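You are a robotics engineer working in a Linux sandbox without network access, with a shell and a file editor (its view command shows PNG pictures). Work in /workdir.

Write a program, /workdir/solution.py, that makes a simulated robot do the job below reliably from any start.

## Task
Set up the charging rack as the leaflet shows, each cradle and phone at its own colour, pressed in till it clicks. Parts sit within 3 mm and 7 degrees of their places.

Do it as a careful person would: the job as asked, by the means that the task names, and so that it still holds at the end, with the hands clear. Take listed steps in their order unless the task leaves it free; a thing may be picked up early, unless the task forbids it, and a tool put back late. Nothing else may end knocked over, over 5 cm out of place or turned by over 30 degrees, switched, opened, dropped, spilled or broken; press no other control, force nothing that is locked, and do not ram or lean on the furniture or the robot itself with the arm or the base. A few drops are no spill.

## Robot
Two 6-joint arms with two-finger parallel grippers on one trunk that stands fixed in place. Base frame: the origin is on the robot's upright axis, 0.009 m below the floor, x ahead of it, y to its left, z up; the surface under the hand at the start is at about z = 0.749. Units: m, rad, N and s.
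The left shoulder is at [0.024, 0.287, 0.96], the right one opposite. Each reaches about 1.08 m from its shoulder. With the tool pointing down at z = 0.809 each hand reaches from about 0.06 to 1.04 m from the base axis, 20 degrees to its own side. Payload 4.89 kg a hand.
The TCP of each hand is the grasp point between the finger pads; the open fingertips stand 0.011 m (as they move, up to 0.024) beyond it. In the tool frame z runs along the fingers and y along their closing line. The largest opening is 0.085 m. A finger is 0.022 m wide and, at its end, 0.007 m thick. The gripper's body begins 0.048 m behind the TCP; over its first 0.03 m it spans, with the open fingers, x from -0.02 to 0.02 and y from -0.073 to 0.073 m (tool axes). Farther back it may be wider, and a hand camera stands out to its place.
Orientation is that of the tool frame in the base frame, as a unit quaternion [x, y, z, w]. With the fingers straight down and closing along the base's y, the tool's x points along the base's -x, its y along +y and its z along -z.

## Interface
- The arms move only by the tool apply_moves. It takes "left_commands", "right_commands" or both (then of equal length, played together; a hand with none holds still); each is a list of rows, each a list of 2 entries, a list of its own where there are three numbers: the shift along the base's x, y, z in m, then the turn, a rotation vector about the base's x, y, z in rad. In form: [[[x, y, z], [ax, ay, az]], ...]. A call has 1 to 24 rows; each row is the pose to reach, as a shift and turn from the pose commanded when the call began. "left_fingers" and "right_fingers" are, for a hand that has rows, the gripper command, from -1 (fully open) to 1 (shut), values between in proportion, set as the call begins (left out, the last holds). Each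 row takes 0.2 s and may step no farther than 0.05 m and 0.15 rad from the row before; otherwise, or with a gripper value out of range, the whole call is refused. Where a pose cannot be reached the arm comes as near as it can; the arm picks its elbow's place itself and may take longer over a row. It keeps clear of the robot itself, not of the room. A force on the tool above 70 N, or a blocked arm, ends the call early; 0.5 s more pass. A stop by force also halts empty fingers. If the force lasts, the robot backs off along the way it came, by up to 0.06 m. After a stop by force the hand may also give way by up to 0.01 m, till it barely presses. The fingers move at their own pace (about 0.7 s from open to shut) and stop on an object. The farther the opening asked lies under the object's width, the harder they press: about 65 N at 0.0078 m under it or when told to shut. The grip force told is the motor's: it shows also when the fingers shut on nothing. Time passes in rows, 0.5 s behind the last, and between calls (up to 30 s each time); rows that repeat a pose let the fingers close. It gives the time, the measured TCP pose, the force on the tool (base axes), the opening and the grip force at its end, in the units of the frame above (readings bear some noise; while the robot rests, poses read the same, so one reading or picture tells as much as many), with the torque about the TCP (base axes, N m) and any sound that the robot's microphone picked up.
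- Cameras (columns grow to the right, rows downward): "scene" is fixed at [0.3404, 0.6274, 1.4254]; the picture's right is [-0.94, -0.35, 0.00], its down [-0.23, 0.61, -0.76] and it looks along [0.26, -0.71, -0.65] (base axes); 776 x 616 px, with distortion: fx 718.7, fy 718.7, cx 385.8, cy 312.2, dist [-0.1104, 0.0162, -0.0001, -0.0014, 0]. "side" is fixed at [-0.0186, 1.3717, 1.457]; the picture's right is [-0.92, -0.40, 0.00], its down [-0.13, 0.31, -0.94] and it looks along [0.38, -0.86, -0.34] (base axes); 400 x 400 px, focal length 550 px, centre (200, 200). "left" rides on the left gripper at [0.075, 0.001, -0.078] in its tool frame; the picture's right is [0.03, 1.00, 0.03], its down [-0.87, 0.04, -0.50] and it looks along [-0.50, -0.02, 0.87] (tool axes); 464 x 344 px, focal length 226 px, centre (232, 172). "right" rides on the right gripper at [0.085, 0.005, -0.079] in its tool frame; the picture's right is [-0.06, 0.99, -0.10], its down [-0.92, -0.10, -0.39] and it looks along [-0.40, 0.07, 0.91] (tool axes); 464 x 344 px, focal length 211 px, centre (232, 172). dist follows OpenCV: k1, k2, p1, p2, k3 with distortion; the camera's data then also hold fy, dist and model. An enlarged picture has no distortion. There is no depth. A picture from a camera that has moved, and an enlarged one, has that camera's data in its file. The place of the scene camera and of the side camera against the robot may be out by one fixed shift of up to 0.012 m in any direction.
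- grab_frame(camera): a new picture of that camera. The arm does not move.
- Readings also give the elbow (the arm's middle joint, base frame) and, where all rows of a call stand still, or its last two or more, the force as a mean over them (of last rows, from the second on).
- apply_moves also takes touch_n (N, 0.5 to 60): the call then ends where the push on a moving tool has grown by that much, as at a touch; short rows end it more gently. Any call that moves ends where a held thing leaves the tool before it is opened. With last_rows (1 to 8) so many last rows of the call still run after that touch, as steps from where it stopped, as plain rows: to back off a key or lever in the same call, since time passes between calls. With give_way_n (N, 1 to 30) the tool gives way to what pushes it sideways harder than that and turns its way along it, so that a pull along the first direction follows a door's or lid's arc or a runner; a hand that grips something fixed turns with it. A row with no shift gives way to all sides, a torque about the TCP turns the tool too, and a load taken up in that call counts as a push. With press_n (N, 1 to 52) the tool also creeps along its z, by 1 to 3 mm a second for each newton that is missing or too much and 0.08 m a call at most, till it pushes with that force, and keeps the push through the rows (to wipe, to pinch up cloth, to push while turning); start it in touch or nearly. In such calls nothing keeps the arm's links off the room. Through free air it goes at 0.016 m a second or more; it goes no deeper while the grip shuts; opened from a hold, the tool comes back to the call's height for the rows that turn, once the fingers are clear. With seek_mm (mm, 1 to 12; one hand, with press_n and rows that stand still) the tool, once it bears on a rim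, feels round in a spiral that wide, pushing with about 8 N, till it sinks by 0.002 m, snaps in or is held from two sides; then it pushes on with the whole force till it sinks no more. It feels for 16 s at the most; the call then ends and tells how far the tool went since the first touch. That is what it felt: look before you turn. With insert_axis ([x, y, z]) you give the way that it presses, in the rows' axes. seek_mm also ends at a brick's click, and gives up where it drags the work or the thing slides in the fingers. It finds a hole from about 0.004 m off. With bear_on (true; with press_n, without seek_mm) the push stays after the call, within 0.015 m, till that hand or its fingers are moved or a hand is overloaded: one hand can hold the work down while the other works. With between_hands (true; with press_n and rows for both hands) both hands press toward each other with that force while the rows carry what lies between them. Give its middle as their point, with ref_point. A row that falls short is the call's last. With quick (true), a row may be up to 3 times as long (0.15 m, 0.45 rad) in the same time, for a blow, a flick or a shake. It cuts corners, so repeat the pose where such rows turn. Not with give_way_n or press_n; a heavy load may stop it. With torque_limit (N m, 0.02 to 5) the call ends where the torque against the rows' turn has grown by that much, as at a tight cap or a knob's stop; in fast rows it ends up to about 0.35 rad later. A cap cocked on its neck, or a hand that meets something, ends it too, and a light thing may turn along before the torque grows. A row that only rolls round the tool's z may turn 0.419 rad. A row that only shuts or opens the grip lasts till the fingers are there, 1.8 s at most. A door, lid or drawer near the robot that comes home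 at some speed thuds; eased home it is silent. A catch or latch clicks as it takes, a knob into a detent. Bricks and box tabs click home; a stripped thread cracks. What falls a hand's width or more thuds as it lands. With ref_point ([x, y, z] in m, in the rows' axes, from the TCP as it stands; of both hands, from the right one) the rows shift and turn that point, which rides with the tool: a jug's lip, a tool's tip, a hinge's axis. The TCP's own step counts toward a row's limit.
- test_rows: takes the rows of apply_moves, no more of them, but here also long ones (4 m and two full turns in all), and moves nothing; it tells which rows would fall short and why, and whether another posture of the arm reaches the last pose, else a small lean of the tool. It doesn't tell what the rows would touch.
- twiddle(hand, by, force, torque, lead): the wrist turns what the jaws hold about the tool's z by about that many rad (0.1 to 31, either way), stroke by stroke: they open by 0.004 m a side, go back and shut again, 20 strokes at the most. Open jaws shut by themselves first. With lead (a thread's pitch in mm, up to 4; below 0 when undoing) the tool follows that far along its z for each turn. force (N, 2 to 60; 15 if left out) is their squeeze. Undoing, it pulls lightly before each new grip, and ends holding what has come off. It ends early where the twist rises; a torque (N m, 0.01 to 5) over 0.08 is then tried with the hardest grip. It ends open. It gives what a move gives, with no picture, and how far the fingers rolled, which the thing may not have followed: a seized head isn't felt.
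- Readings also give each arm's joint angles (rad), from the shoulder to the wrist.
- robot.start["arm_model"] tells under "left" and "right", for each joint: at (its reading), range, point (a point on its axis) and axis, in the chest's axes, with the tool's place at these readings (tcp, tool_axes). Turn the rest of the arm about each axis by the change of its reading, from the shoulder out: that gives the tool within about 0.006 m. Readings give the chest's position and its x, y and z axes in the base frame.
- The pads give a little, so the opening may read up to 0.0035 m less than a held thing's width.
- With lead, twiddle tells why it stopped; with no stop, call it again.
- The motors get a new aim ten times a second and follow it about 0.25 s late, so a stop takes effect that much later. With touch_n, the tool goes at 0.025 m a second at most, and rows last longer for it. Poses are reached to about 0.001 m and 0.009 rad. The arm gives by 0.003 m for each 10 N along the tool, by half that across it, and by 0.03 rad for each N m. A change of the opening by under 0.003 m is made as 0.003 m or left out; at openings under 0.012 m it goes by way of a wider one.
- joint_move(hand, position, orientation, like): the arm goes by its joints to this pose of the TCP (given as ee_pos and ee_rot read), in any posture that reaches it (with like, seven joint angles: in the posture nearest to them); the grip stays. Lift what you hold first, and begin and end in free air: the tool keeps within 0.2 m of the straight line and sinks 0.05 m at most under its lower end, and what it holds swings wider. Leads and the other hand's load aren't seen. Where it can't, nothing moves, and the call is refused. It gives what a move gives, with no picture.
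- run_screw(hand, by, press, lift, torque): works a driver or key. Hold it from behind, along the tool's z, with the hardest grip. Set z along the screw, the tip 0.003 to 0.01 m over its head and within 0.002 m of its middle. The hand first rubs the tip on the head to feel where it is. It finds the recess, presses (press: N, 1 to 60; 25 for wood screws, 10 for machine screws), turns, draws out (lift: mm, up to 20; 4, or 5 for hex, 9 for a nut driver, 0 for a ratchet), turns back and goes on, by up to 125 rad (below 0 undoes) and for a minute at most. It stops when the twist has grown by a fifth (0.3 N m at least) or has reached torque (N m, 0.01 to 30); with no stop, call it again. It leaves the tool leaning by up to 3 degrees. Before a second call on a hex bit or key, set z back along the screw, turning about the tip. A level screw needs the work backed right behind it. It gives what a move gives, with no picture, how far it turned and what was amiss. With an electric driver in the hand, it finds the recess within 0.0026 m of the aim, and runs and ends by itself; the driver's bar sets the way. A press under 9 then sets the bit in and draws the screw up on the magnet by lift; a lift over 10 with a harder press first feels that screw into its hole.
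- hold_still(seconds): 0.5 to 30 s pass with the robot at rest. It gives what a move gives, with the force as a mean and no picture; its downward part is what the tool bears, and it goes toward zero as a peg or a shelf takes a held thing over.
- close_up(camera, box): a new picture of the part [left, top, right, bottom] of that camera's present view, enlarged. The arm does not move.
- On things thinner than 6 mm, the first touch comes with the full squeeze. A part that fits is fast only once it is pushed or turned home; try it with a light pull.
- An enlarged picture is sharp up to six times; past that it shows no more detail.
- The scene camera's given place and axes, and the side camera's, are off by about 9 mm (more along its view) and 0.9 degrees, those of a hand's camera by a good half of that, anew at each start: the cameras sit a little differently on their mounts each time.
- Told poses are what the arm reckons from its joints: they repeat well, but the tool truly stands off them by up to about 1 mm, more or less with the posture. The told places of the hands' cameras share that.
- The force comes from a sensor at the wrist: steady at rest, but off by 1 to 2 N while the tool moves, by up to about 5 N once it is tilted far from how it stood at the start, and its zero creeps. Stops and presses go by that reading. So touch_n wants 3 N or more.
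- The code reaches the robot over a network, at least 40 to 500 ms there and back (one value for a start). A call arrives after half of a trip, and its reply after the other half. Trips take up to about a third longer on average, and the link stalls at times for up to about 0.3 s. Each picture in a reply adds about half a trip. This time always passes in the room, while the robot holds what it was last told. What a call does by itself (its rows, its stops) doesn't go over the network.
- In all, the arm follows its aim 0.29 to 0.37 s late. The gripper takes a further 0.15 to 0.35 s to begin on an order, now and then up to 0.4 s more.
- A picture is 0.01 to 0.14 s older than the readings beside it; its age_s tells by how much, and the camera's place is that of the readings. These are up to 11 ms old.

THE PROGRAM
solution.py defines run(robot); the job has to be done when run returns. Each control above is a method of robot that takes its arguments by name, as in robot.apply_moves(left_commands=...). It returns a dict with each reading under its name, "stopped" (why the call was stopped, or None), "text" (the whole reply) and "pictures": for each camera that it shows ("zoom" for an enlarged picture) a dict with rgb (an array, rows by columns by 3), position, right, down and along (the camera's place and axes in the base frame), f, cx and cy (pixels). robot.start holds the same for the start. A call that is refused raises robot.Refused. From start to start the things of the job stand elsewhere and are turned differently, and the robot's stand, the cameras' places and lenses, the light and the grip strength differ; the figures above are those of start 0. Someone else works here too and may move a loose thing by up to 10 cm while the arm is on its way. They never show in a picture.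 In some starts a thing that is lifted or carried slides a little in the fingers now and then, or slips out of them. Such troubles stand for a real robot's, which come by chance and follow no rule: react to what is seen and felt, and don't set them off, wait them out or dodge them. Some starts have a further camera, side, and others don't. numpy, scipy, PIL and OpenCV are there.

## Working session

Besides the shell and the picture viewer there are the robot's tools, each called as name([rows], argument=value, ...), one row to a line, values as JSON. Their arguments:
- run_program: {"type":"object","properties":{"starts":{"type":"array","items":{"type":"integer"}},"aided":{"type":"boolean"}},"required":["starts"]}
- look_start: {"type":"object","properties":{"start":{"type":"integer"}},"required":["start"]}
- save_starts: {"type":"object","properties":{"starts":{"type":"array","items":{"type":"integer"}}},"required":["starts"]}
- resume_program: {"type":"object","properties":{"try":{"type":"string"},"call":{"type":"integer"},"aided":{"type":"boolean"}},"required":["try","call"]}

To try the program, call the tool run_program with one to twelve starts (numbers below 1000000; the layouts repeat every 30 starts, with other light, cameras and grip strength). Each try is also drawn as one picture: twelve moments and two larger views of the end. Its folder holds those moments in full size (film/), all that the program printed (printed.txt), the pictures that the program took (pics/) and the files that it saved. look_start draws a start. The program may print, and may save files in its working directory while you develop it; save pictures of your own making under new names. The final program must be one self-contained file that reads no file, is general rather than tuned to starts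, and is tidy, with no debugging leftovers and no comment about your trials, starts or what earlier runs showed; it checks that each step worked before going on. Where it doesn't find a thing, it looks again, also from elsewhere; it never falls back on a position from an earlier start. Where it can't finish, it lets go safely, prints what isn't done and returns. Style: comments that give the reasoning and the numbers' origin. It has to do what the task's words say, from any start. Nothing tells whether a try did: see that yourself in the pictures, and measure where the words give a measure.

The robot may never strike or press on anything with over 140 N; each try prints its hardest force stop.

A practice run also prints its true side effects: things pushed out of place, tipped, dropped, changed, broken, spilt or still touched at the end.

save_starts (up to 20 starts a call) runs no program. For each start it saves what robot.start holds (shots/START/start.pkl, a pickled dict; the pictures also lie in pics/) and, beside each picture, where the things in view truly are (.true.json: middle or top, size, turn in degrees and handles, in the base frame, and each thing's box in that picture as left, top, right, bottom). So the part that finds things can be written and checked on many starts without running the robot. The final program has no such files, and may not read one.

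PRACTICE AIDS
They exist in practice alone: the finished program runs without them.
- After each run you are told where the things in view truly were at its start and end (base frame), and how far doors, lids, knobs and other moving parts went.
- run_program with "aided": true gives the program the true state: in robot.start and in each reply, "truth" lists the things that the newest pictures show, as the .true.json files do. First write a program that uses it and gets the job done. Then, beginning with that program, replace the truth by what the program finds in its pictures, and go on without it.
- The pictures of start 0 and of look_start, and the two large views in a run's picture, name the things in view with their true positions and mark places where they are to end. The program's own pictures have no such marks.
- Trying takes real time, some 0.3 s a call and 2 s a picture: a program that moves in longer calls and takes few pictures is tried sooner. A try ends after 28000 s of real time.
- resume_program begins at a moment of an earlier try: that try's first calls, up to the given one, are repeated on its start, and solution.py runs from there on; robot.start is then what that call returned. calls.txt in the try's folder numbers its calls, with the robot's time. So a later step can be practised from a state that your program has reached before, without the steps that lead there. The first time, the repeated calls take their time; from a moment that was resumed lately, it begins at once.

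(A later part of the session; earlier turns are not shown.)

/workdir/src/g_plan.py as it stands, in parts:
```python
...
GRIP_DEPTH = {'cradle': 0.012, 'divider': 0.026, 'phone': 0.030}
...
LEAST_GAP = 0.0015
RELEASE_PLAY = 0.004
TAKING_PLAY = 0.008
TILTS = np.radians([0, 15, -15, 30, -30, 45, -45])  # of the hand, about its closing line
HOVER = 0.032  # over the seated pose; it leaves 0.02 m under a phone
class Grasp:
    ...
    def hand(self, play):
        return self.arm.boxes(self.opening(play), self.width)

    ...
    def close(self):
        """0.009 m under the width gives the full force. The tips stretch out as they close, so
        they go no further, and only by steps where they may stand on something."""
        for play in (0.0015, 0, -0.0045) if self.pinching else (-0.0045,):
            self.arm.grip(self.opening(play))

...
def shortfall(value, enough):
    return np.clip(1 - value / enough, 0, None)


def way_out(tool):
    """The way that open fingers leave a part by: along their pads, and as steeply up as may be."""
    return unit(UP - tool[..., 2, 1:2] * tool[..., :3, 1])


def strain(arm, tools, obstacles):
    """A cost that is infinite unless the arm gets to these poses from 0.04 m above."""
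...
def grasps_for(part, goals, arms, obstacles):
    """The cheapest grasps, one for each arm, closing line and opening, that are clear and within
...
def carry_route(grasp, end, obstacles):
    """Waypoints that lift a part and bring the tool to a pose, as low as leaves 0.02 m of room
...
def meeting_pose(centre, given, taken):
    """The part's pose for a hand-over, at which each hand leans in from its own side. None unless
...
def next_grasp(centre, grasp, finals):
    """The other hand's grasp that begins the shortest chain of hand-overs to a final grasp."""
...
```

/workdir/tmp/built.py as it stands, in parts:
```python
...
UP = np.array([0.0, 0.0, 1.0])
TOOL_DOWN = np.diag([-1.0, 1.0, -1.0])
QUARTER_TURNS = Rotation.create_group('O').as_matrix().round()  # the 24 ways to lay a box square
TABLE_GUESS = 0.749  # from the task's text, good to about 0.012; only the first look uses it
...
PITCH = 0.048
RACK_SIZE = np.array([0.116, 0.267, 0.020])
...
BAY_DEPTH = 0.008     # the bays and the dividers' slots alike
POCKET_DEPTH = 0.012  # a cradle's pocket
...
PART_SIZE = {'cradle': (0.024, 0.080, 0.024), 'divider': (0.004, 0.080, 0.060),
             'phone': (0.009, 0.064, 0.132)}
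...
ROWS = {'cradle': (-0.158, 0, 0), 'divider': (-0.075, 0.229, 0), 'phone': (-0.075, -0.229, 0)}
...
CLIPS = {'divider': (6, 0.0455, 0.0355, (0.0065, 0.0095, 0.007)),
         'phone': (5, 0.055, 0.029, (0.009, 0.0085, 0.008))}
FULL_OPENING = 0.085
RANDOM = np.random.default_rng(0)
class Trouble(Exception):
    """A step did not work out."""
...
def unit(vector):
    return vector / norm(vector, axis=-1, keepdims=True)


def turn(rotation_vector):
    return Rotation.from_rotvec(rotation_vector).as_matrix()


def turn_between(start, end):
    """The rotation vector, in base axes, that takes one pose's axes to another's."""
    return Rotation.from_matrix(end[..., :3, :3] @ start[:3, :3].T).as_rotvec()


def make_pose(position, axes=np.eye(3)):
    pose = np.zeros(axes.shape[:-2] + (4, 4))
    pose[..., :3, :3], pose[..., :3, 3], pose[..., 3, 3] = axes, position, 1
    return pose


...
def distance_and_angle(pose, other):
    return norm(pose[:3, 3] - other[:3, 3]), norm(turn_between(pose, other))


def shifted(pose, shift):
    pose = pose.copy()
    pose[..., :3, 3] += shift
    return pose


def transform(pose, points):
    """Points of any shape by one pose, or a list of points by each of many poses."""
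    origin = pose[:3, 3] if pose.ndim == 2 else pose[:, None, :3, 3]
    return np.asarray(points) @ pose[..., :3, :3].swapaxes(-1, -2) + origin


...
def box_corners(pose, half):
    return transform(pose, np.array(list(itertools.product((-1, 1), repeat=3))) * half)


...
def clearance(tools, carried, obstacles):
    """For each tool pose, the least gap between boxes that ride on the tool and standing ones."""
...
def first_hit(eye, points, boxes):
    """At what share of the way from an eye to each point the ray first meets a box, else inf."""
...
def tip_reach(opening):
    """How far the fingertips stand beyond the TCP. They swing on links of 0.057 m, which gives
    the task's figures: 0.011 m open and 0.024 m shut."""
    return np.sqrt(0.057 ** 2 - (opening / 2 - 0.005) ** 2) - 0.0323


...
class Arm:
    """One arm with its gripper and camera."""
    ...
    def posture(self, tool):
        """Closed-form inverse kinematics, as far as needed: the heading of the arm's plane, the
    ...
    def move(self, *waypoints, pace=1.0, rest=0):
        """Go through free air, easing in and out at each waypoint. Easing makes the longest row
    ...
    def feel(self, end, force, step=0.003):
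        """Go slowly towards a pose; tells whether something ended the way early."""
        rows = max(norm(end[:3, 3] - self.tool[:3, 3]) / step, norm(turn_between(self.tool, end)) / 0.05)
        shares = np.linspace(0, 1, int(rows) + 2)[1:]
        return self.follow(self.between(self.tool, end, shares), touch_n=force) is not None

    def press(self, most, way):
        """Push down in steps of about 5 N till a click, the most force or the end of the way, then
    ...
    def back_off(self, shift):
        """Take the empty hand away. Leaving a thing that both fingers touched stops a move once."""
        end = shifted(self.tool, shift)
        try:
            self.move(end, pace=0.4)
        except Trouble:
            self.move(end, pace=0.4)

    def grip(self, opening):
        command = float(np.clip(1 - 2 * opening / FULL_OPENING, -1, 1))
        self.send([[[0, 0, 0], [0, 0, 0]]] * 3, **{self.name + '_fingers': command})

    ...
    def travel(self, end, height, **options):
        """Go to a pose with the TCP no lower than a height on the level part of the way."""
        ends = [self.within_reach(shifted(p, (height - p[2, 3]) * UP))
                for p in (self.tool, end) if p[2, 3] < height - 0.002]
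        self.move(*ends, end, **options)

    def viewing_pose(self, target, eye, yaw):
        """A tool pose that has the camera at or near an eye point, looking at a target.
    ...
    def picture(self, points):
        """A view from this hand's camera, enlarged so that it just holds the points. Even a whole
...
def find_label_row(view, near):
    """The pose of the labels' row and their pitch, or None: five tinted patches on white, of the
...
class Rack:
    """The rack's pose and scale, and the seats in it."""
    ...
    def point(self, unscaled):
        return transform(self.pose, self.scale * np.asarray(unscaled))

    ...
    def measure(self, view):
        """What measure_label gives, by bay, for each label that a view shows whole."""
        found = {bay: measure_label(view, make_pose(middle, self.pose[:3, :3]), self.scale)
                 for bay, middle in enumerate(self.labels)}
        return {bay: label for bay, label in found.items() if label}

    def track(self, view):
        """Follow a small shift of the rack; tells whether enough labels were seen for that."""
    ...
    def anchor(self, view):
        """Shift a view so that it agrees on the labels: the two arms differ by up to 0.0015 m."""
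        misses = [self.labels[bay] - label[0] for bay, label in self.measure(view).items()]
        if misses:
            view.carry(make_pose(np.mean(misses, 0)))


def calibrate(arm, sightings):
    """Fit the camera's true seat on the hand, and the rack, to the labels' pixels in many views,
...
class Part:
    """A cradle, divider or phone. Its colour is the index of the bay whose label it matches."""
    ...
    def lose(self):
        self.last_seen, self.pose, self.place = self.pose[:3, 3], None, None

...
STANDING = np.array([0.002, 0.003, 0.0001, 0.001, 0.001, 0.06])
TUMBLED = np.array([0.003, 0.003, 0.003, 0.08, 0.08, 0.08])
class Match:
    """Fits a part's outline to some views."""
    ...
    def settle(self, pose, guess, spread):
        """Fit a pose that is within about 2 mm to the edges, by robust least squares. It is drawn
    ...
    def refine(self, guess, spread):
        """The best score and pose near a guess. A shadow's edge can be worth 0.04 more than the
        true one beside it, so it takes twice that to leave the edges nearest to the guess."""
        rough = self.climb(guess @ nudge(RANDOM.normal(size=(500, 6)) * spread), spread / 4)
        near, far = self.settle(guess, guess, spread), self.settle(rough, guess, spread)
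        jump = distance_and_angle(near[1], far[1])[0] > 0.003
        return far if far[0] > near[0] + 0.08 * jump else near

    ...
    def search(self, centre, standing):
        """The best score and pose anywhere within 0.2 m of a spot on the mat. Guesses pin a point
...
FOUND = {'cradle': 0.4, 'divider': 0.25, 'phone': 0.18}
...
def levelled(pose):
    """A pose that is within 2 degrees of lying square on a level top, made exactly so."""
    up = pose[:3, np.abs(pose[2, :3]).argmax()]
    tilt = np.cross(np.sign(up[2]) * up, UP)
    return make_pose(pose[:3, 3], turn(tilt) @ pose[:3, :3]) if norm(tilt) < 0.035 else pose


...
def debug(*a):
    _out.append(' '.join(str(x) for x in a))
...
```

```bash
cd /workdir && cat > src/h_job.py <<'E'
# ----------------------------------------------------------------------------------- the job

# Where a camera looks at the labels from, in the rack's axes, for its calibration: the eye, how far
# aside it aims, and the hand's yaw. Yawing shows the camera's offset across the tool, leaning its
# offset along the tool, and shifting along the rack its own turn.
CALIBRATION_VIEWS = [
    ((-0.08, 0, 0.32), 0, 0), ((0, 0.06, 0.28), 0, -1.3), ((-0.06, 0.14, 0.27), 0, 0),
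    ((-0.06, 0.07, 0.28), 0.07, 0), ((-0.17, 0, 0.22), 0, 0), ((-0.02, 0, 0.22), 0, 0),
    ((-0.06, -0.07, 0.28), -0.07, 0), ((-0.06, -0.14, 0.27), 0, 0), ((0, -0.06, 0.28), 0, 1.3)]
# A part that meets its seat's rim is measured and tried again: once at the same spot, then round
# it, in steps of the 0.0012 m from which a seat catches it.
RETRIES = 0.0012 * np.array([(0, 0), (0, 0), (0, 1), (1, 0), (0, -1), (-1, 0), (1, 1), (-1, -1),
                             (1, -1), (-1, 1), (0, 2), (0, -2), (2, 0), (-2, 0)])
# The most push on a part while it is held. A cradle has little of the pads on it and would slide,
# so it is pressed home with the fingertips; a divider only has to reach the bottom of its slot.
PUSH_IN_GRIP = {'cradle': 8, 'divider': 8, 'phone': 26}
MOST_TROUBLES = 8  # after so many, a part is given up


class Job:
    """The two arms, what is known about the kit, and the steps of the work."""

    def __init__(self, robot):
        self.left, self.right = Arm(robot, 'left'), Arm(robot, 'right')
        self.left.partner, self.right.partner = self.right, self.left
        self.rack = None
        self.mat = None    # the rack's pose when first seen, which tells where the mat lies
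        self.parts = []
        self.grasp = None  # of the part in work

    @property
    def safe_height(self):
        """For the TCP: the fingertips then pass 0.04 m over a seated phone."""
        return (TABLE_GUESS if self.mat is None else self.mat[2, 3]) + 0.22

    @property
    def meeting_point(self):
        """For hand-overs: over the free mat before the rack, with the hands above the phones."""
        return transform(self.mat, (-0.15, 0, 0.19))

    @functools.cached_property
    def fixtures(self):
        """Boxes for the table, the mat (0.003 m thick), the leaflet that leans behind it, and the
        clips. The two tops count as 0.002 m lower, so that fingertips may go right down to them."""
        scale = self.rack.scale
        boxes = [(make_pose((0, 0, -0.105)), (1, 1, 0.1)),
                 (make_pose((-0.075 * scale, 0, -0.012)), (0.152 * scale, 0.295 * scale, 0.01)),
                 (make_pose((0.27, 0, 0.15), turn([0, 0.6, 0])), (0.02, 0.3, 0.2))]
        for kind, (pitch, apart, half) in CLIPS.items():
            for index, end in itertools.product(range(COUNT[kind]), (-1, 1)):
                offset = ((index - (COUNT[kind] - 1) / 2) * pitch, end * apart, half[2])
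                boxes.append((make_pose(scale * np.add(ROWS[kind], offset)), scale * np.array(half)))
        return [(self.mat @ pose, np.array(half)) for pose, half in boxes]

    def others(self, part):
        return [other for other in self.parts if other is not part and other.pose is not None]

    def obstacles(self, part):
        return self.fixtures + [other.box for other in [self.rack] + self.others(part)]

    def match(self, part, views):
        return Match(part, views, [self.rack] + self.others(part), self.mat)

    def park(self, arm):
        """Out of the other arm's way: in front of its own shoulder, well above the table."""
        rest = make_pose([0.38, 0.33 * arm.side, TABLE_GUESS + 0.3], TOOL_DOWN)
        if norm(arm.tool[:3, 3] - rest[:3, 3]) > 0.01:
            arm.travel(rest, self.safe_height)

    def aim(self, arm, target, eye, yaw):
        # Three rows of rest let the arm settle; a picture is up to 0.14 s older than its pose.
        end = arm.viewing_pose(target, eye, yaw)
        arm.travel(end, min(self.safe_height, end[2, 3]), rest=3)

    # -- finding the rack

    def spot_rack(self):
        """A first, rough place of the rack. Each view from 0.4 m up covers 0.5 x 0.7 m, and
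        together they take in all that both arms reach."""
        for arm in (self.right, self.left):
            self.park(arm.partner)
            for x, y in ((0.66, 0), (0.8, -0.15), (0.8, 0.15), (0.5, 0.15), (0.5, -0.15),
                         (0.66, 0.3 * arm.side)):
                target = np.array([x, y, TABLE_GUESS + RACK_SIZE[2]])
                self.aim(arm, target, target + (-0.12, 0, 0.4), 0)
                view = arm.picture(box_corners(make_pose(target), (0.25, 0.35, 0)))
                row = find_label_row(view, target)
                if row:
                    return Rack(*row)
        raise Trouble('the rack is nowhere to be seen')

    def calibrate_camera(self, arm, rough):
        """Calibrate a hand's camera, if need be from other heights; gives the rack as it sees it."""
        self.park(arm.partner)
        middle, axes = rough.labels[2], rough.pose[:3, :3]
        for rise in (0, 0.04, -0.02):
            sightings = []
            for eye, aside, yaw in CALIBRATION_VIEWS:
                self.aim(arm, middle + aside * axes[:, 1], middle + axes @ eye + rise * UP,
                         rough.yaw + yaw)
                view = arm.picture(box_corners(make_pose(middle, axes), (0.05, 0.14, 0)))
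                row = find_label_row(view, middle)
                found = Rack(*row).measure(view) if row else {}
                if len(found) >= 3:
                    sightings.append((view, Rack(*row), found))
            rack = calibrate(arm, sightings)
            if rack:
                return rack
        raise Trouble('the %s camera does not see the labels well' % arm.name)

    def prepare(self):
        self.rack = self.calibrate_camera(self.right, self.spot_rack())
        self.mat = self.rack.pose.copy()
        self.calibrate_camera(self.left, self.rack)

    def follow_rack(self, *views):
        """Bring the rack and what sits in it up to date, from the first view that shows enough."""
        seen = any(self.rack.track(view) for view in views)
        debug('  UNTRACKED' * (not seen))
        for part in self.parts:
            if part.place is not None:
                part.pose = self.rack.seat(part.kind, part.place)
        return seen

    def find_rack_again(self):
        """Look at the labels from the front, where nothing in the rack hides them."""
        for arm, aside in ((self.right, 0), (self.left, 0.06), (self.right, -0.06)):
            middle, axes = self.rack.labels[2], self.rack.pose[:3, :3]
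            self.park(arm.partner)
            arm.grip(FULL_OPENING)
            self.aim(arm, middle, middle + axes @ (-0.16, aside, 0.32), self.rack.yaw)
            view = arm.picture(box_corners(make_pose(middle), (0.1, 0.22, 0)))
            row = find_label_row(view, middle)
            if row and abs(row[1] / PITCH - self.rack.scale) < 0.02:
                self.rack = Rack(row[0], self.rack.scale * PITCH)
            if self.follow_rack(view):
                return

    # -- finding the parts

    def look_round(self, centre, height, half=(0.08, 0.16)):
        """Seven views of a patch of the mat from a ring above it, by the arm on that side."""
        aside = transform(inv(self.mat), centre)[1]
        at_end = abs(aside) > 0.12
        arm = self.left if (aside if at_end else centre[1]) > 0 else self.right
        self.park(arm.partner)
        arm.grip(FULL_OPENING)
        # The picture's long side goes along the rows, which run fore and aft at the mat's ends.
        yaw = np.arctan2(self.mat[1, 0], self.mat[0, 0]) + at_end * arm.side * np.pi / 2
        axes = turn(yaw * UP)
        space = box_corners(make_pose(centre + height / 2 * UP, axes), (*half, height / 2))
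        views = []
        for angle in np.arange(7) * 2 * np.pi / 7:
            ring = axes @ (0.09 * np.cos(angle), 0.13 * np.sin(angle), 0)
            eye = centre + ring + axes @ (-0.04, 0, 0.31 + height / 3)
            self.aim(arm, centre + 0.3 * ring + 0.6 * height * UP, eye, yaw)
            views.append(arm.picture(space))
        return views

    def take_stock(self):
        """Find the parts that stand in their rows. Any others count as lost."""
        for kind, row in ROWS.items():
            centre = self.rack.point(row)
            views = self.look_round(centre, PART_SIZE[kind][2])
            parts = [Part(kind, None if kind == 'divider' else index, self.rack.scale)
                     for index in range(COUNT[kind])]
            self.parts += parts
            for part in parts:
                _, part.pose = self.match(part, views).search(centre, standing=True)
            # Once more, now that it is known which of them hide each other.
            for part in parts:
                match = self.match(part, views)
                score, pose = match.settle(part.pose, part.pose, STANDING)
                part.pose = match.way_round(pose) if score > FOUND[kind] else None
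                part.last_seen = centre
                debug('  stock', part, '%.2f' % score)

    def review(self, part, views):
        """Check that a part is still where it is thought to be; if not, it counts as lost."""
        score, pose = self.match(part, views).refine(part.pose, TUMBLED / 2)
        distance, angle = distance_and_angle(pose, part.pose)
        debug('  review', part, part.place, '%.2f %.1f %.1f' % (score, distance * 1000, np.degrees(angle)))
        clear = score > FOUND[part.kind]
        if part.place is not None:
            # Between the phones, only a strip of a seated divider shows. The limits are the
            # task's 0.003 m, with 0.002 m for the fit, and its 7 degrees.
            if score < FOUND[part.kind] / 3.5 or clear and (distance > 0.005 or angle > 0.12):
                part.troubles += 1
                part.lose()
        elif not clear:
            part.lose()
        elif distance > 0.002 or angle > 0.05:
            part.pose = levelled(pose)

    def seek(self, part, views, centre):
        """Search some views for a lost part, which may stand, lean or lie."""
        match = self.match(part, views)
        _, part.pose = max((match.search(centre, standing) for standing in (True, False)),
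                           key=lambda found: found[0])
        match = self.match(part, views)
        score, pose = match.settle(part.pose, part.pose, TUMBLED)
        part.pose = levelled(match.way_round(pose)) if score > FOUND[part.kind] else None
        debug('  search', part, '%.2f' % score, pose[:3, 3] * 1000, part.pose is not None and part.pose[2, :3] * 100)

    def survey(self, centre):
        """Look round a spot: check the parts there that could have moved, and seek the lost ones."""
        centre = np.append(centre[:2], self.mat[2, 3])
        views = self.look_round(centre, 0.08, (0.12, 0.18))
        self.follow_rack(*views)
        for part in self.parts:
            if part.pose is not None and not part.latched and norm(part.pose[:2, 3] - centre[:2]) < 0.14:
                self.review(part, views)
        for part in self.parts:
            if part.pose is None:
                self.seek(part, views, centre)

    def find_lost_parts(self):
        """Look for each where it was last, then at the three rows and behind the rack. Looking for
        one can show that another is gone."""
        while True:
            lost = [part for part in self.parts if part.pose is None and part.troubles < MOST_TROUBLES]
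            if not lost:
                return
            for centre in [lost[0].last_seen, *transform(self.mat, [*ROWS.values(), (0.05, 0, 0)])]:
                self.survey(centre)
                if lost[0].pose is not None:
                    lost[0].troubles += 0.5
                    break
            else:
                lost[0].troubles = MOST_TROUBLES

    # -- choosing the next part

    def free_seat(self, part):
        """The index of the seat that a part can go to now, or None."""
        taken = {(other.kind, other.place) for other in self.parts}
        if part.kind == 'phone' and ('cradle', part.colour) not in taken:
            return None
        loose = [other.box for other in self.others(part) if other.place is None]
        for index in range(COUNT[part.kind]) if part.colour is None else [part.colour]:
            seat = self.rack.seat(part.kind, index)
            if (part.kind, index) not in taken and part.room([seat, shifted(seat, HOVER * UP)], loose) > 0.002:
                return index
        return None

    def goals(self, part):
        """Cradles and dividers fit either way round."""
        seat = self.rack.seat(part.kind, self.free_seat(part))
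        return [seat] if part.kind == 'phone' else [seat, seat @ make_pose(0, turn(np.pi * UP))]

    def grasps(self, part, pose, goals):
        """The arm on the side of the part's row is preferred."""
        arms = (self.left, self.right) if part.kind == 'divider' else (self.right, self.left)
        return grasps_for(part, pose, goals, arms, self.obstacles(part))

    def first_stop(self, grasp):
        """Where the tool takes a part: over its seat or, without a goal, to the other hand."""
        if grasp.goal is None:
            return self.showing_poses(grasp)[0]
        return shifted(grasp.goal @ grasp.hold, HOVER * UP)

    def choose(self, kind):
        """The grasp for the next part of a kind, or None. What lies on the rack goes first, and
        what lies under another part last. Within each group, hand-overs come last. The rack is
        filled from the right, which keeps each seat in view, unless that takes a poor grasp."""
        waiting = [part for part in self.parts
                   if part.kind == kind and part.place is None and part.pose is not None
                   and part.troubles < MOST_TROUBLES and self.free_seat(part) is not None]
        on_rack = [part for part in waiting if part.room([part.pose], [self.rack.box]) < 0.01]
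        uncovered = [part for part in waiting
                     if part.room([shifted(part.pose, 0.008 * UP)], self.obstacles(part)) > -0.002]
        for parts, straight in itertools.product((on_rack, uncovered, waiting), (True, False)):
            grasps = [grasp for part in parts if part.pose[2, 2] > 0.7 or not straight
                      for grasp in self.grasps(part, part.pose, self.goals(part) if straight else [])]
            first = min(map(self.free_seat, parts), default=None)
            for grasp in grasps:
                grasp.cost += 1.2 * (self.free_seat(grasp.part) != first)
                # Chance keeps a grasp that fails from being tried over and over.
                grasp.cost += max(grasp.part.troubles - 1, 0) * RANDOM.uniform(0, 2)
            for grasp in sorted(grasps, key=lambda grasp: grasp.cost):
                grasp.route = carry_route(grasp, self.first_stop(grasp), self.obstacles(grasp.part))
                if grasp.route:
                    return grasp
        return None

    # -- picking and carrying

    def look_again(self):
        """Make sure, from just above it, that the part is still where it was. One view can favour a
        place beside the true one, so it counts for less each time that the part is found anew."""
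        arm, part = self.grasp.arm, self.grasp.part
        match = self.match(part, [arm.picture(box_corners(part.pose, part.half + 0.012))])
        score, pose = match.settle(part.pose, part.pose, TUMBLED / 6)
        rival, _ = match.refine(part.pose, STANDING * (2, 5, 1, 1, 1, 1))
        debug('  again %.2f %.2f' % (score, rival), (inv(part.pose) @ pose)[:3, 3] * 1000)
        if score < max(FOUND[part.kind] / 2, rival - 0.15 * (1 + part.troubles)):
            raise Trouble('it has been moved')
        part.pose = pose

    def pick(self):
        """Hover with the fingertips just clear of the part, look, go down by feel and grip."""
        grasp = self.grasp
        arm, part, opening = grasp.arm, grasp.part, grasp.opening(grasp.play)
        tool = part.pose @ grasp.hold
        out = way_out(tool)
        clear = ((box_corners(*part.box) - transform(tool, (0, 0, tip_reach(opening)))) @ out).max()
        above = shifted(tool, (clear + 0.015) * out)
        self.park(arm.partner)
        arm.grip(opening)
        arm.travel(above, self.safe_height, rest=2)
        self.look_again()
        tool = part.pose @ grasp.hold
        arm.move(shifted(tool, (clear + 0.01) * out))
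        if grasp.pinching:  # it would slip away under fingertips that are not right down beside it
            arm.feel(shifted(tool, -0.005 * out), 4)
        else:
            arm.feel(tool, 4, step=0.005)
        debug('  short %.1f' % ((arm.tool[:3, 3] - tool[:3, 3]) @ out * 1000))
        if (arm.tool[:3, 3] - tool[:3, 3]) @ out < 0.002:
            grasp.close()
        if not grasp.holding:
            arm.grip(opening)
            arm.back_off(above[:3, 3] - arm.tool[:3, 3])
            raise Trouble('the fingers did not get round it')

    def carry(self, end, planned=None):
        grasp = self.grasp
        grasp.part.pose = grasp.held_pose
        route = carry_route(grasp, end, self.obstacles(grasp.part)) or planned
        if not route:
            raise Trouble('there is no free way for it')
        grasp.arm.move(*route, pace=0.8)

    def measure_hold(self, views):
        """Correct the hold from views of the held part."""
        grasp, part = self.grasp, self.grasp.part
        if not grasp.holding:
            raise Trouble('it slipped out of the fingers')
        part.pose = grasp.held_pose
        match = self.match(part, views)
        score, pose = match.refine(part.pose, grasp.spread)
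        debug('  held %.2f' % score, (inv(part.pose) @ pose)[:3, 3] * 1000, np.degrees(turn_between(np.eye(4), inv(part.pose) @ pose)))
        if score < FOUND[part.kind] / 2:
            raise Trouble('it is not seen in the fingers')
        part.pose = match.way_round(pose)
        debug('  merit', 'FLIPPED' if distance_and_angle(pose, part.pose)[1] > 1 else '')
        grasp.hold = inv(part.pose) @ grasp.arm.tool

    # -- passing a part from hand to hand

    def showing_poses(self, grasp):
        """Tool poses that hold the part out to the other hand, 60 degrees from the vertical, and
        turn it so that each side comes into view."""
        axes = turn([-grasp.arm.side * np.pi / 3, 0, 0]) @ TOOL_DOWN
        roll = grasp.arm.posture(make_pose(self.meeting_point, axes)).roll
        turned = axes @ turn((roll + np.linspace(-1.7, 1.7, 4)[:, None]) * UP)
        return make_pose(self.meeting_point - turned @ inv(grasp.hold)[:3, 3], turned)

    def inspect(self):
        """Measure the hold by showing the part to the free hand's camera."""
        grasp, centre = self.grasp, self.meeting_point
        arm, watcher = grasp.arm, grasp.arm.partner
        self.aim(watcher, centre, centre + (0, 0.26 * watcher.side, 0.14), 0)
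        tools, views = [], []
        for pose in self.showing_poses(grasp):
            arm.move(pose, rest=3)
            tools.append(arm.tool)
            views.append(watcher.picture(box_corners(grasp.held_pose, grasp.part.half + 0.02)))
        for tool, view in zip(tools, views):
            view.carry(arm.tool @ inv(tool))
        self.measure_hold(views)

    def hand_over(self, taken):
        """The giving hand opens only once the other one reads the part's width."""
        given, taker = self.grasp, taken.arm
        given.arm.move(meeting_pose(self.meeting_point, given, taken) @ given.hold, pace=0.8)
        tool = given.held_pose @ taken.hold
        taker.grip(taken.opening(TAKING_PLAY))
        taker.move(shifted(tool, -0.12 * tool[:3, 2]), shifted(tool, -0.05 * tool[:3, 2]))
        if not taker.feel(tool, 7, step=0.005):
            taken.close()
        if taken.holding:
            self.grasp = taken
        leaving = given if self.grasp is taken else taken
        leaving.release(-0.12 * leaving.arm.tool[:3, 2])
        if leaving is taken:
            raise Trouble('the other hand did not get hold of it')

    def regrasp(self):
        """Pass the part from hand to hand till one of them holds it as its seat requires."""
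        part = self.grasp.part
        finals = [grasp for goal in self.goals(part) for grasp in self.grasps(part, goal, [goal])]
        finals = sorted((grasp for grasp in finals if grasp.axis == 0), key=lambda grasp: grasp.cost)
        for _ in range(6):  # the longest chains have four
            self.inspect()
            self.hand_over(next_grasp(self.meeting_point, self.grasp, finals))
            if self.grasp.goal is not None:
                self.park(self.grasp.arm.partner)
                return
        raise Trouble('it cannot be turned the right way up')

    # -- seating a part

    def watch(self):
        """A view of the held part by the free hand. A part slides along the pads, so the best eye
        looks along their closing line, with the part's corners and three labels in sight."""
        grasp = self.grasp
        watcher, closing = grasp.arm.partner, grasp.arm.tool[:3, 1]
        corners = box_corners(grasp.held_pose, grasp.part.half)
        labels = self.rack.labels + 0.001 * UP
        target = (2 * corners.mean(0) + labels[2]) / 3
        boxes = self.obstacles(grasp.part) + grasp.arm.standing_boxes

        def merit(tool):
            eye = (tool @ watcher.mount)[:3, 3]
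            corners_seen = (first_hit(eye, corners, boxes) > 1).mean()
            labels_seen = (first_hit(eye, labels, boxes) > 1).mean()
            room = clearance(tool[None], watcher.boxes(watcher.opening), boxes)[0]
            return (2 * corners_seen + 2 * min(labels_seen, 0.6) + abs(unit(eye - target) @ closing)
                    - 20 * shortfall(room, 0.03))

        ways = [turn((self.rack.yaw - watcher.side * bearing) * UP) @ (-np.cos(rise), 0, np.sin(rise))
                for bearing in np.radians([75, 55, 35]) for rise in np.radians([35, 45, 55])]
        tools = [watcher.viewing_pose(target, target + 0.28 * way, self.rack.yaw) for way in ways]
        watcher.travel(max(tools, key=merit), self.safe_height, rest=3)
        nearest = labels[np.argsort(norm(labels - corners.mean(0), axis=1))[:3]]
        return watcher.picture(np.vstack([
            box_corners(grasp.held_pose, grasp.part.half + 0.015),
            box_corners(make_pose(nearest.mean(0), self.rack.pose[:3, :3]), (0.015, 0.07, 0))]))

    def measure_over_seat(self):
        """Measure the rack and the held part in the same two views, one from each hand."""
        grasp = self.grasp
        side_view = self.watch()
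        own_view = grasp.arm.picture(np.vstack([box_corners(grasp.held_pose, grasp.part.half + 0.01),
                                                box_corners(*self.rack.box)]))
        self.follow_rack(own_view, side_view)
        for view in (own_view, side_view):
            self.rack.anchor(view)
        self.measure_hold([side_view, own_view])

    def insert(self):
        """Lower the part into its seat by feel. It is in once it gets 0.003 m past the rim."""
        grasp = self.grasp
        arm, part, index = grasp.arm, grasp.part, self.free_seat(grasp.part)
        depth = part.scale * (POCKET_DEPTH if part.kind == 'phone' else BAY_DEPTH)
        way_round = inv(self.rack.seat(part.kind, index)) @ grasp.goal
        self.carry(self.first_stop(grasp), grasp.route)
        for retry in RETRIES:
            self.measure_over_seat()
            seated = self.rack.seat(part.kind, index) @ make_pose((*retry, 0)) @ way_round @ grasp.hold
            if distance_and_angle(seated, arm.tool)[1] > 0.35:
                raise Trouble('it is held the wrong way')
            arm.sounds.clear()
            # The second, short move takes out what the first one fell short by.
            arm.move(shifted(seated, (depth + 0.008) * UP))
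            arm.move(shifted(seated, (depth + 0.003) * UP))
            arm.feel(shifted(seated, -0.003 * UP), 7)
            proud = arm.tool[2, 3] - seated[2, 3]
            debug('  proud %.1f' % (proud * 1000), arm.sounds)
            if arm.clicked or grasp.holding and proud < depth - 0.003:
                break
            arm.move(shifted(arm.tool, 0.02 * UP))
        else:
            raise Trouble('it does not go into its seat')
        arm.press(PUSH_IN_GRIP[part.kind], proud + 0.001)
        part.pose, part.place = self.rack.seat(part.kind, index), index
        grasp.release((GRIP_DEPTH[part.kind] + 0.012) * UP)
        if part.clicks and not arm.clicked:
            self.press_home(arm, part)
        part.latched = arm.clicked

    def press_home(self, arm, part):
        """Press on the middle of a part's top with the fingertips till it clicks. That takes up to
        49 N, and the sensor may be 5 N out. Where the hand has to lean, it is the tips' lower corner
        that goes in the middle."""
        opening = 0.012 if part.kind == 'cradle' else 0  # a tip on each side of a cradle's pocket
        top, obstacles, tools = transform(part.pose, part.half * UP), self.obstacles(part), []
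        for closing, tilt in itertools.product((part.pose[:3, 0], -part.pose[:3, 0]), TILTS):
            fingers = turn(tilt * closing) @ -UP
            across = np.cross(closing, fingers)
            tips = top + HALF_PAD * np.sign(across[2].round(3)) * across
            tools.append(make_pose(tips - tip_reach(opening) * fingers,
                                   np.column_stack([across, closing, fingers])))
        tools = np.array(tools)
        cost = (strain(arm, tools, obstacles) + 8 * tools[:, 2, 2]
                + 0.2 * norm(turn_between(arm.tool, tools), axis=1))
        cost[clearance(tools, arm.boxes(opening), obstacles) < LEAST_GAP] = np.inf
        if np.isinf(cost).all():
            raise Trouble('it is out of reach for pressing')
        tool = tools[cost.argmin()]
        arm.grip(opening)
        for force in (56, 60, 60):
            swings = distance_and_angle(tool, arm.tool)[1] > 0.6
            arm.travel(shifted(tool, 0.012 * UP), self.safe_height if swings else 0)
            arm.feel(shifted(tool, -0.003 * UP), 5)
            debug('  touch %.1f' % ((arm.tool[2, 3] - tool[2, 3]) * 1000), 'tilt', tool[2, 2])
            arm.press(force, 0.007)
            arm.back_off(0.02 * UP)
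            if arm.clicked:
                return

    # -- the whole job

    def set_down(self):
        """Stand or lay the held part on the freest spot of the mat before the rack."""
        grasp = self.grasp
        arm, part = grasp.arm, grasp.part
        poses = np.array([self.mat @ make_pose((x, y, np.abs(axes[2]) @ part.half), axes)
                          for axes in QUARTER_TURNS
                          for x in (-0.12, -0.15) for y in np.linspace(-0.12, 0.12, 25)])
        tools, obstacles = poses @ grasp.hold, self.obstacles(part)
        # The first two obstacles are the table and the mat, which it is meant to touch.
        room = clearance(tools, grasp.load + grasp.hand(RELEASE_PLAY), obstacles[2:])
        cost = strain(arm, tools, obstacles) + norm(turn_between(arm.tool, tools), axis=1) - 60 * room
        tool = tools[cost.argmin()]
        self.park(arm.partner)
        self.carry(shifted(tool, HOVER * UP))
        arm.feel(shifted(tool, -0.005 * UP), 4)

    def let_go(self):
        """After a trouble: free the hands, and forget where the part in work is."""
        grasp = self.grasp
        arm, part = grasp.arm, grasp.part
        if grasp.holding:
            try:
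                self.set_down()
            except Trouble:
                if grasp.holding:  # lower it on the spot, then
                    arm.feel(shifted(arm.tool, (self.mat[2, 3] - arm.tool[2, 3]) * UP), 5, step=0.003)
        if part.place is None:
            if arm.opening < grasp.width + WIDTH_SLACK:  # it was in the fingers up to here
                part.pose = grasp.held_pose
            part.lose()
        self.grasp = None
        if grasp.holding:
            grasp.release(0.04 * way_out(arm.tool))
        self.park(arm.partner)
        self.park(arm)

    def fit_next_part(self):
        """One part more, in the leaflet's order; tells whether there was one to fit."""
        if self.grasp:
            self.let_go()
            self.find_rack_again()
        self.find_lost_parts()
        self.grasp = next(filter(None, map(self.choose, COUNT)), None)
        if not self.grasp:
            return False
        part = self.grasp.part
        debug(self.grasp.arm.robot.last['t'], self.grasp.part, self.grasp.arm.name, 'cost %.1f axis %d' % (self.grasp.cost, self.grasp.axis), self.grasp.hold[:3, 2], 'HANDOVER' * (self.grasp.goal is None))
        self.pick()
        if self.grasp.goal is None:
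            self.carry(self.first_stop(self.grasp), self.grasp.route)
            self.regrasp()
        self.insert()
        self.grasp = None
        # What gave no click is checked by eye; the dividers when all are in, and again at the end.
        last = all(other.place is not None for other in self.parts if other.kind == part.kind)
        if not part.done or last and part.kind != 'cradle':
            self.survey(self.rack.pose[:3, 3])
        return True

    def work(self):
        """Fit part after part. After a trouble, the hands are freed and the part is found anew."""
        self.prepare()
        self.take_stock()
        for _ in range(4 * MOST_TROUBLES):
            try:
                while self.fit_next_part():
                    pass
                return
            except Trouble as trouble:
                debug('  TROUBLE', trouble)
                print('Trouble with the %s: %s' % (self.grasp.part if self.grasp else 'arms', trouble))
                if self.grasp:
                    self.grasp.part.troubles += 1
        raise Trouble('too much went wrong')

    def finish(self):
        """Leave with the hands empty and clear, and tell what is not done."""
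        if self.grasp:
            with contextlib.suppress(Trouble):
                self.let_go()
        for arm in (self.left, self.right):
            with contextlib.suppress(Trouble):
                self.park(arm)
        for part in self.parts:
            if not part.done:
                print('Not done: the %s' % part)


def run(robot):
    job = Job(robot)
    try:
        job.work()
    except Trouble as trouble:
        print('The rack is not set up: %s' % trouble)
    job.finish()
E
```

```text
(no output)
```

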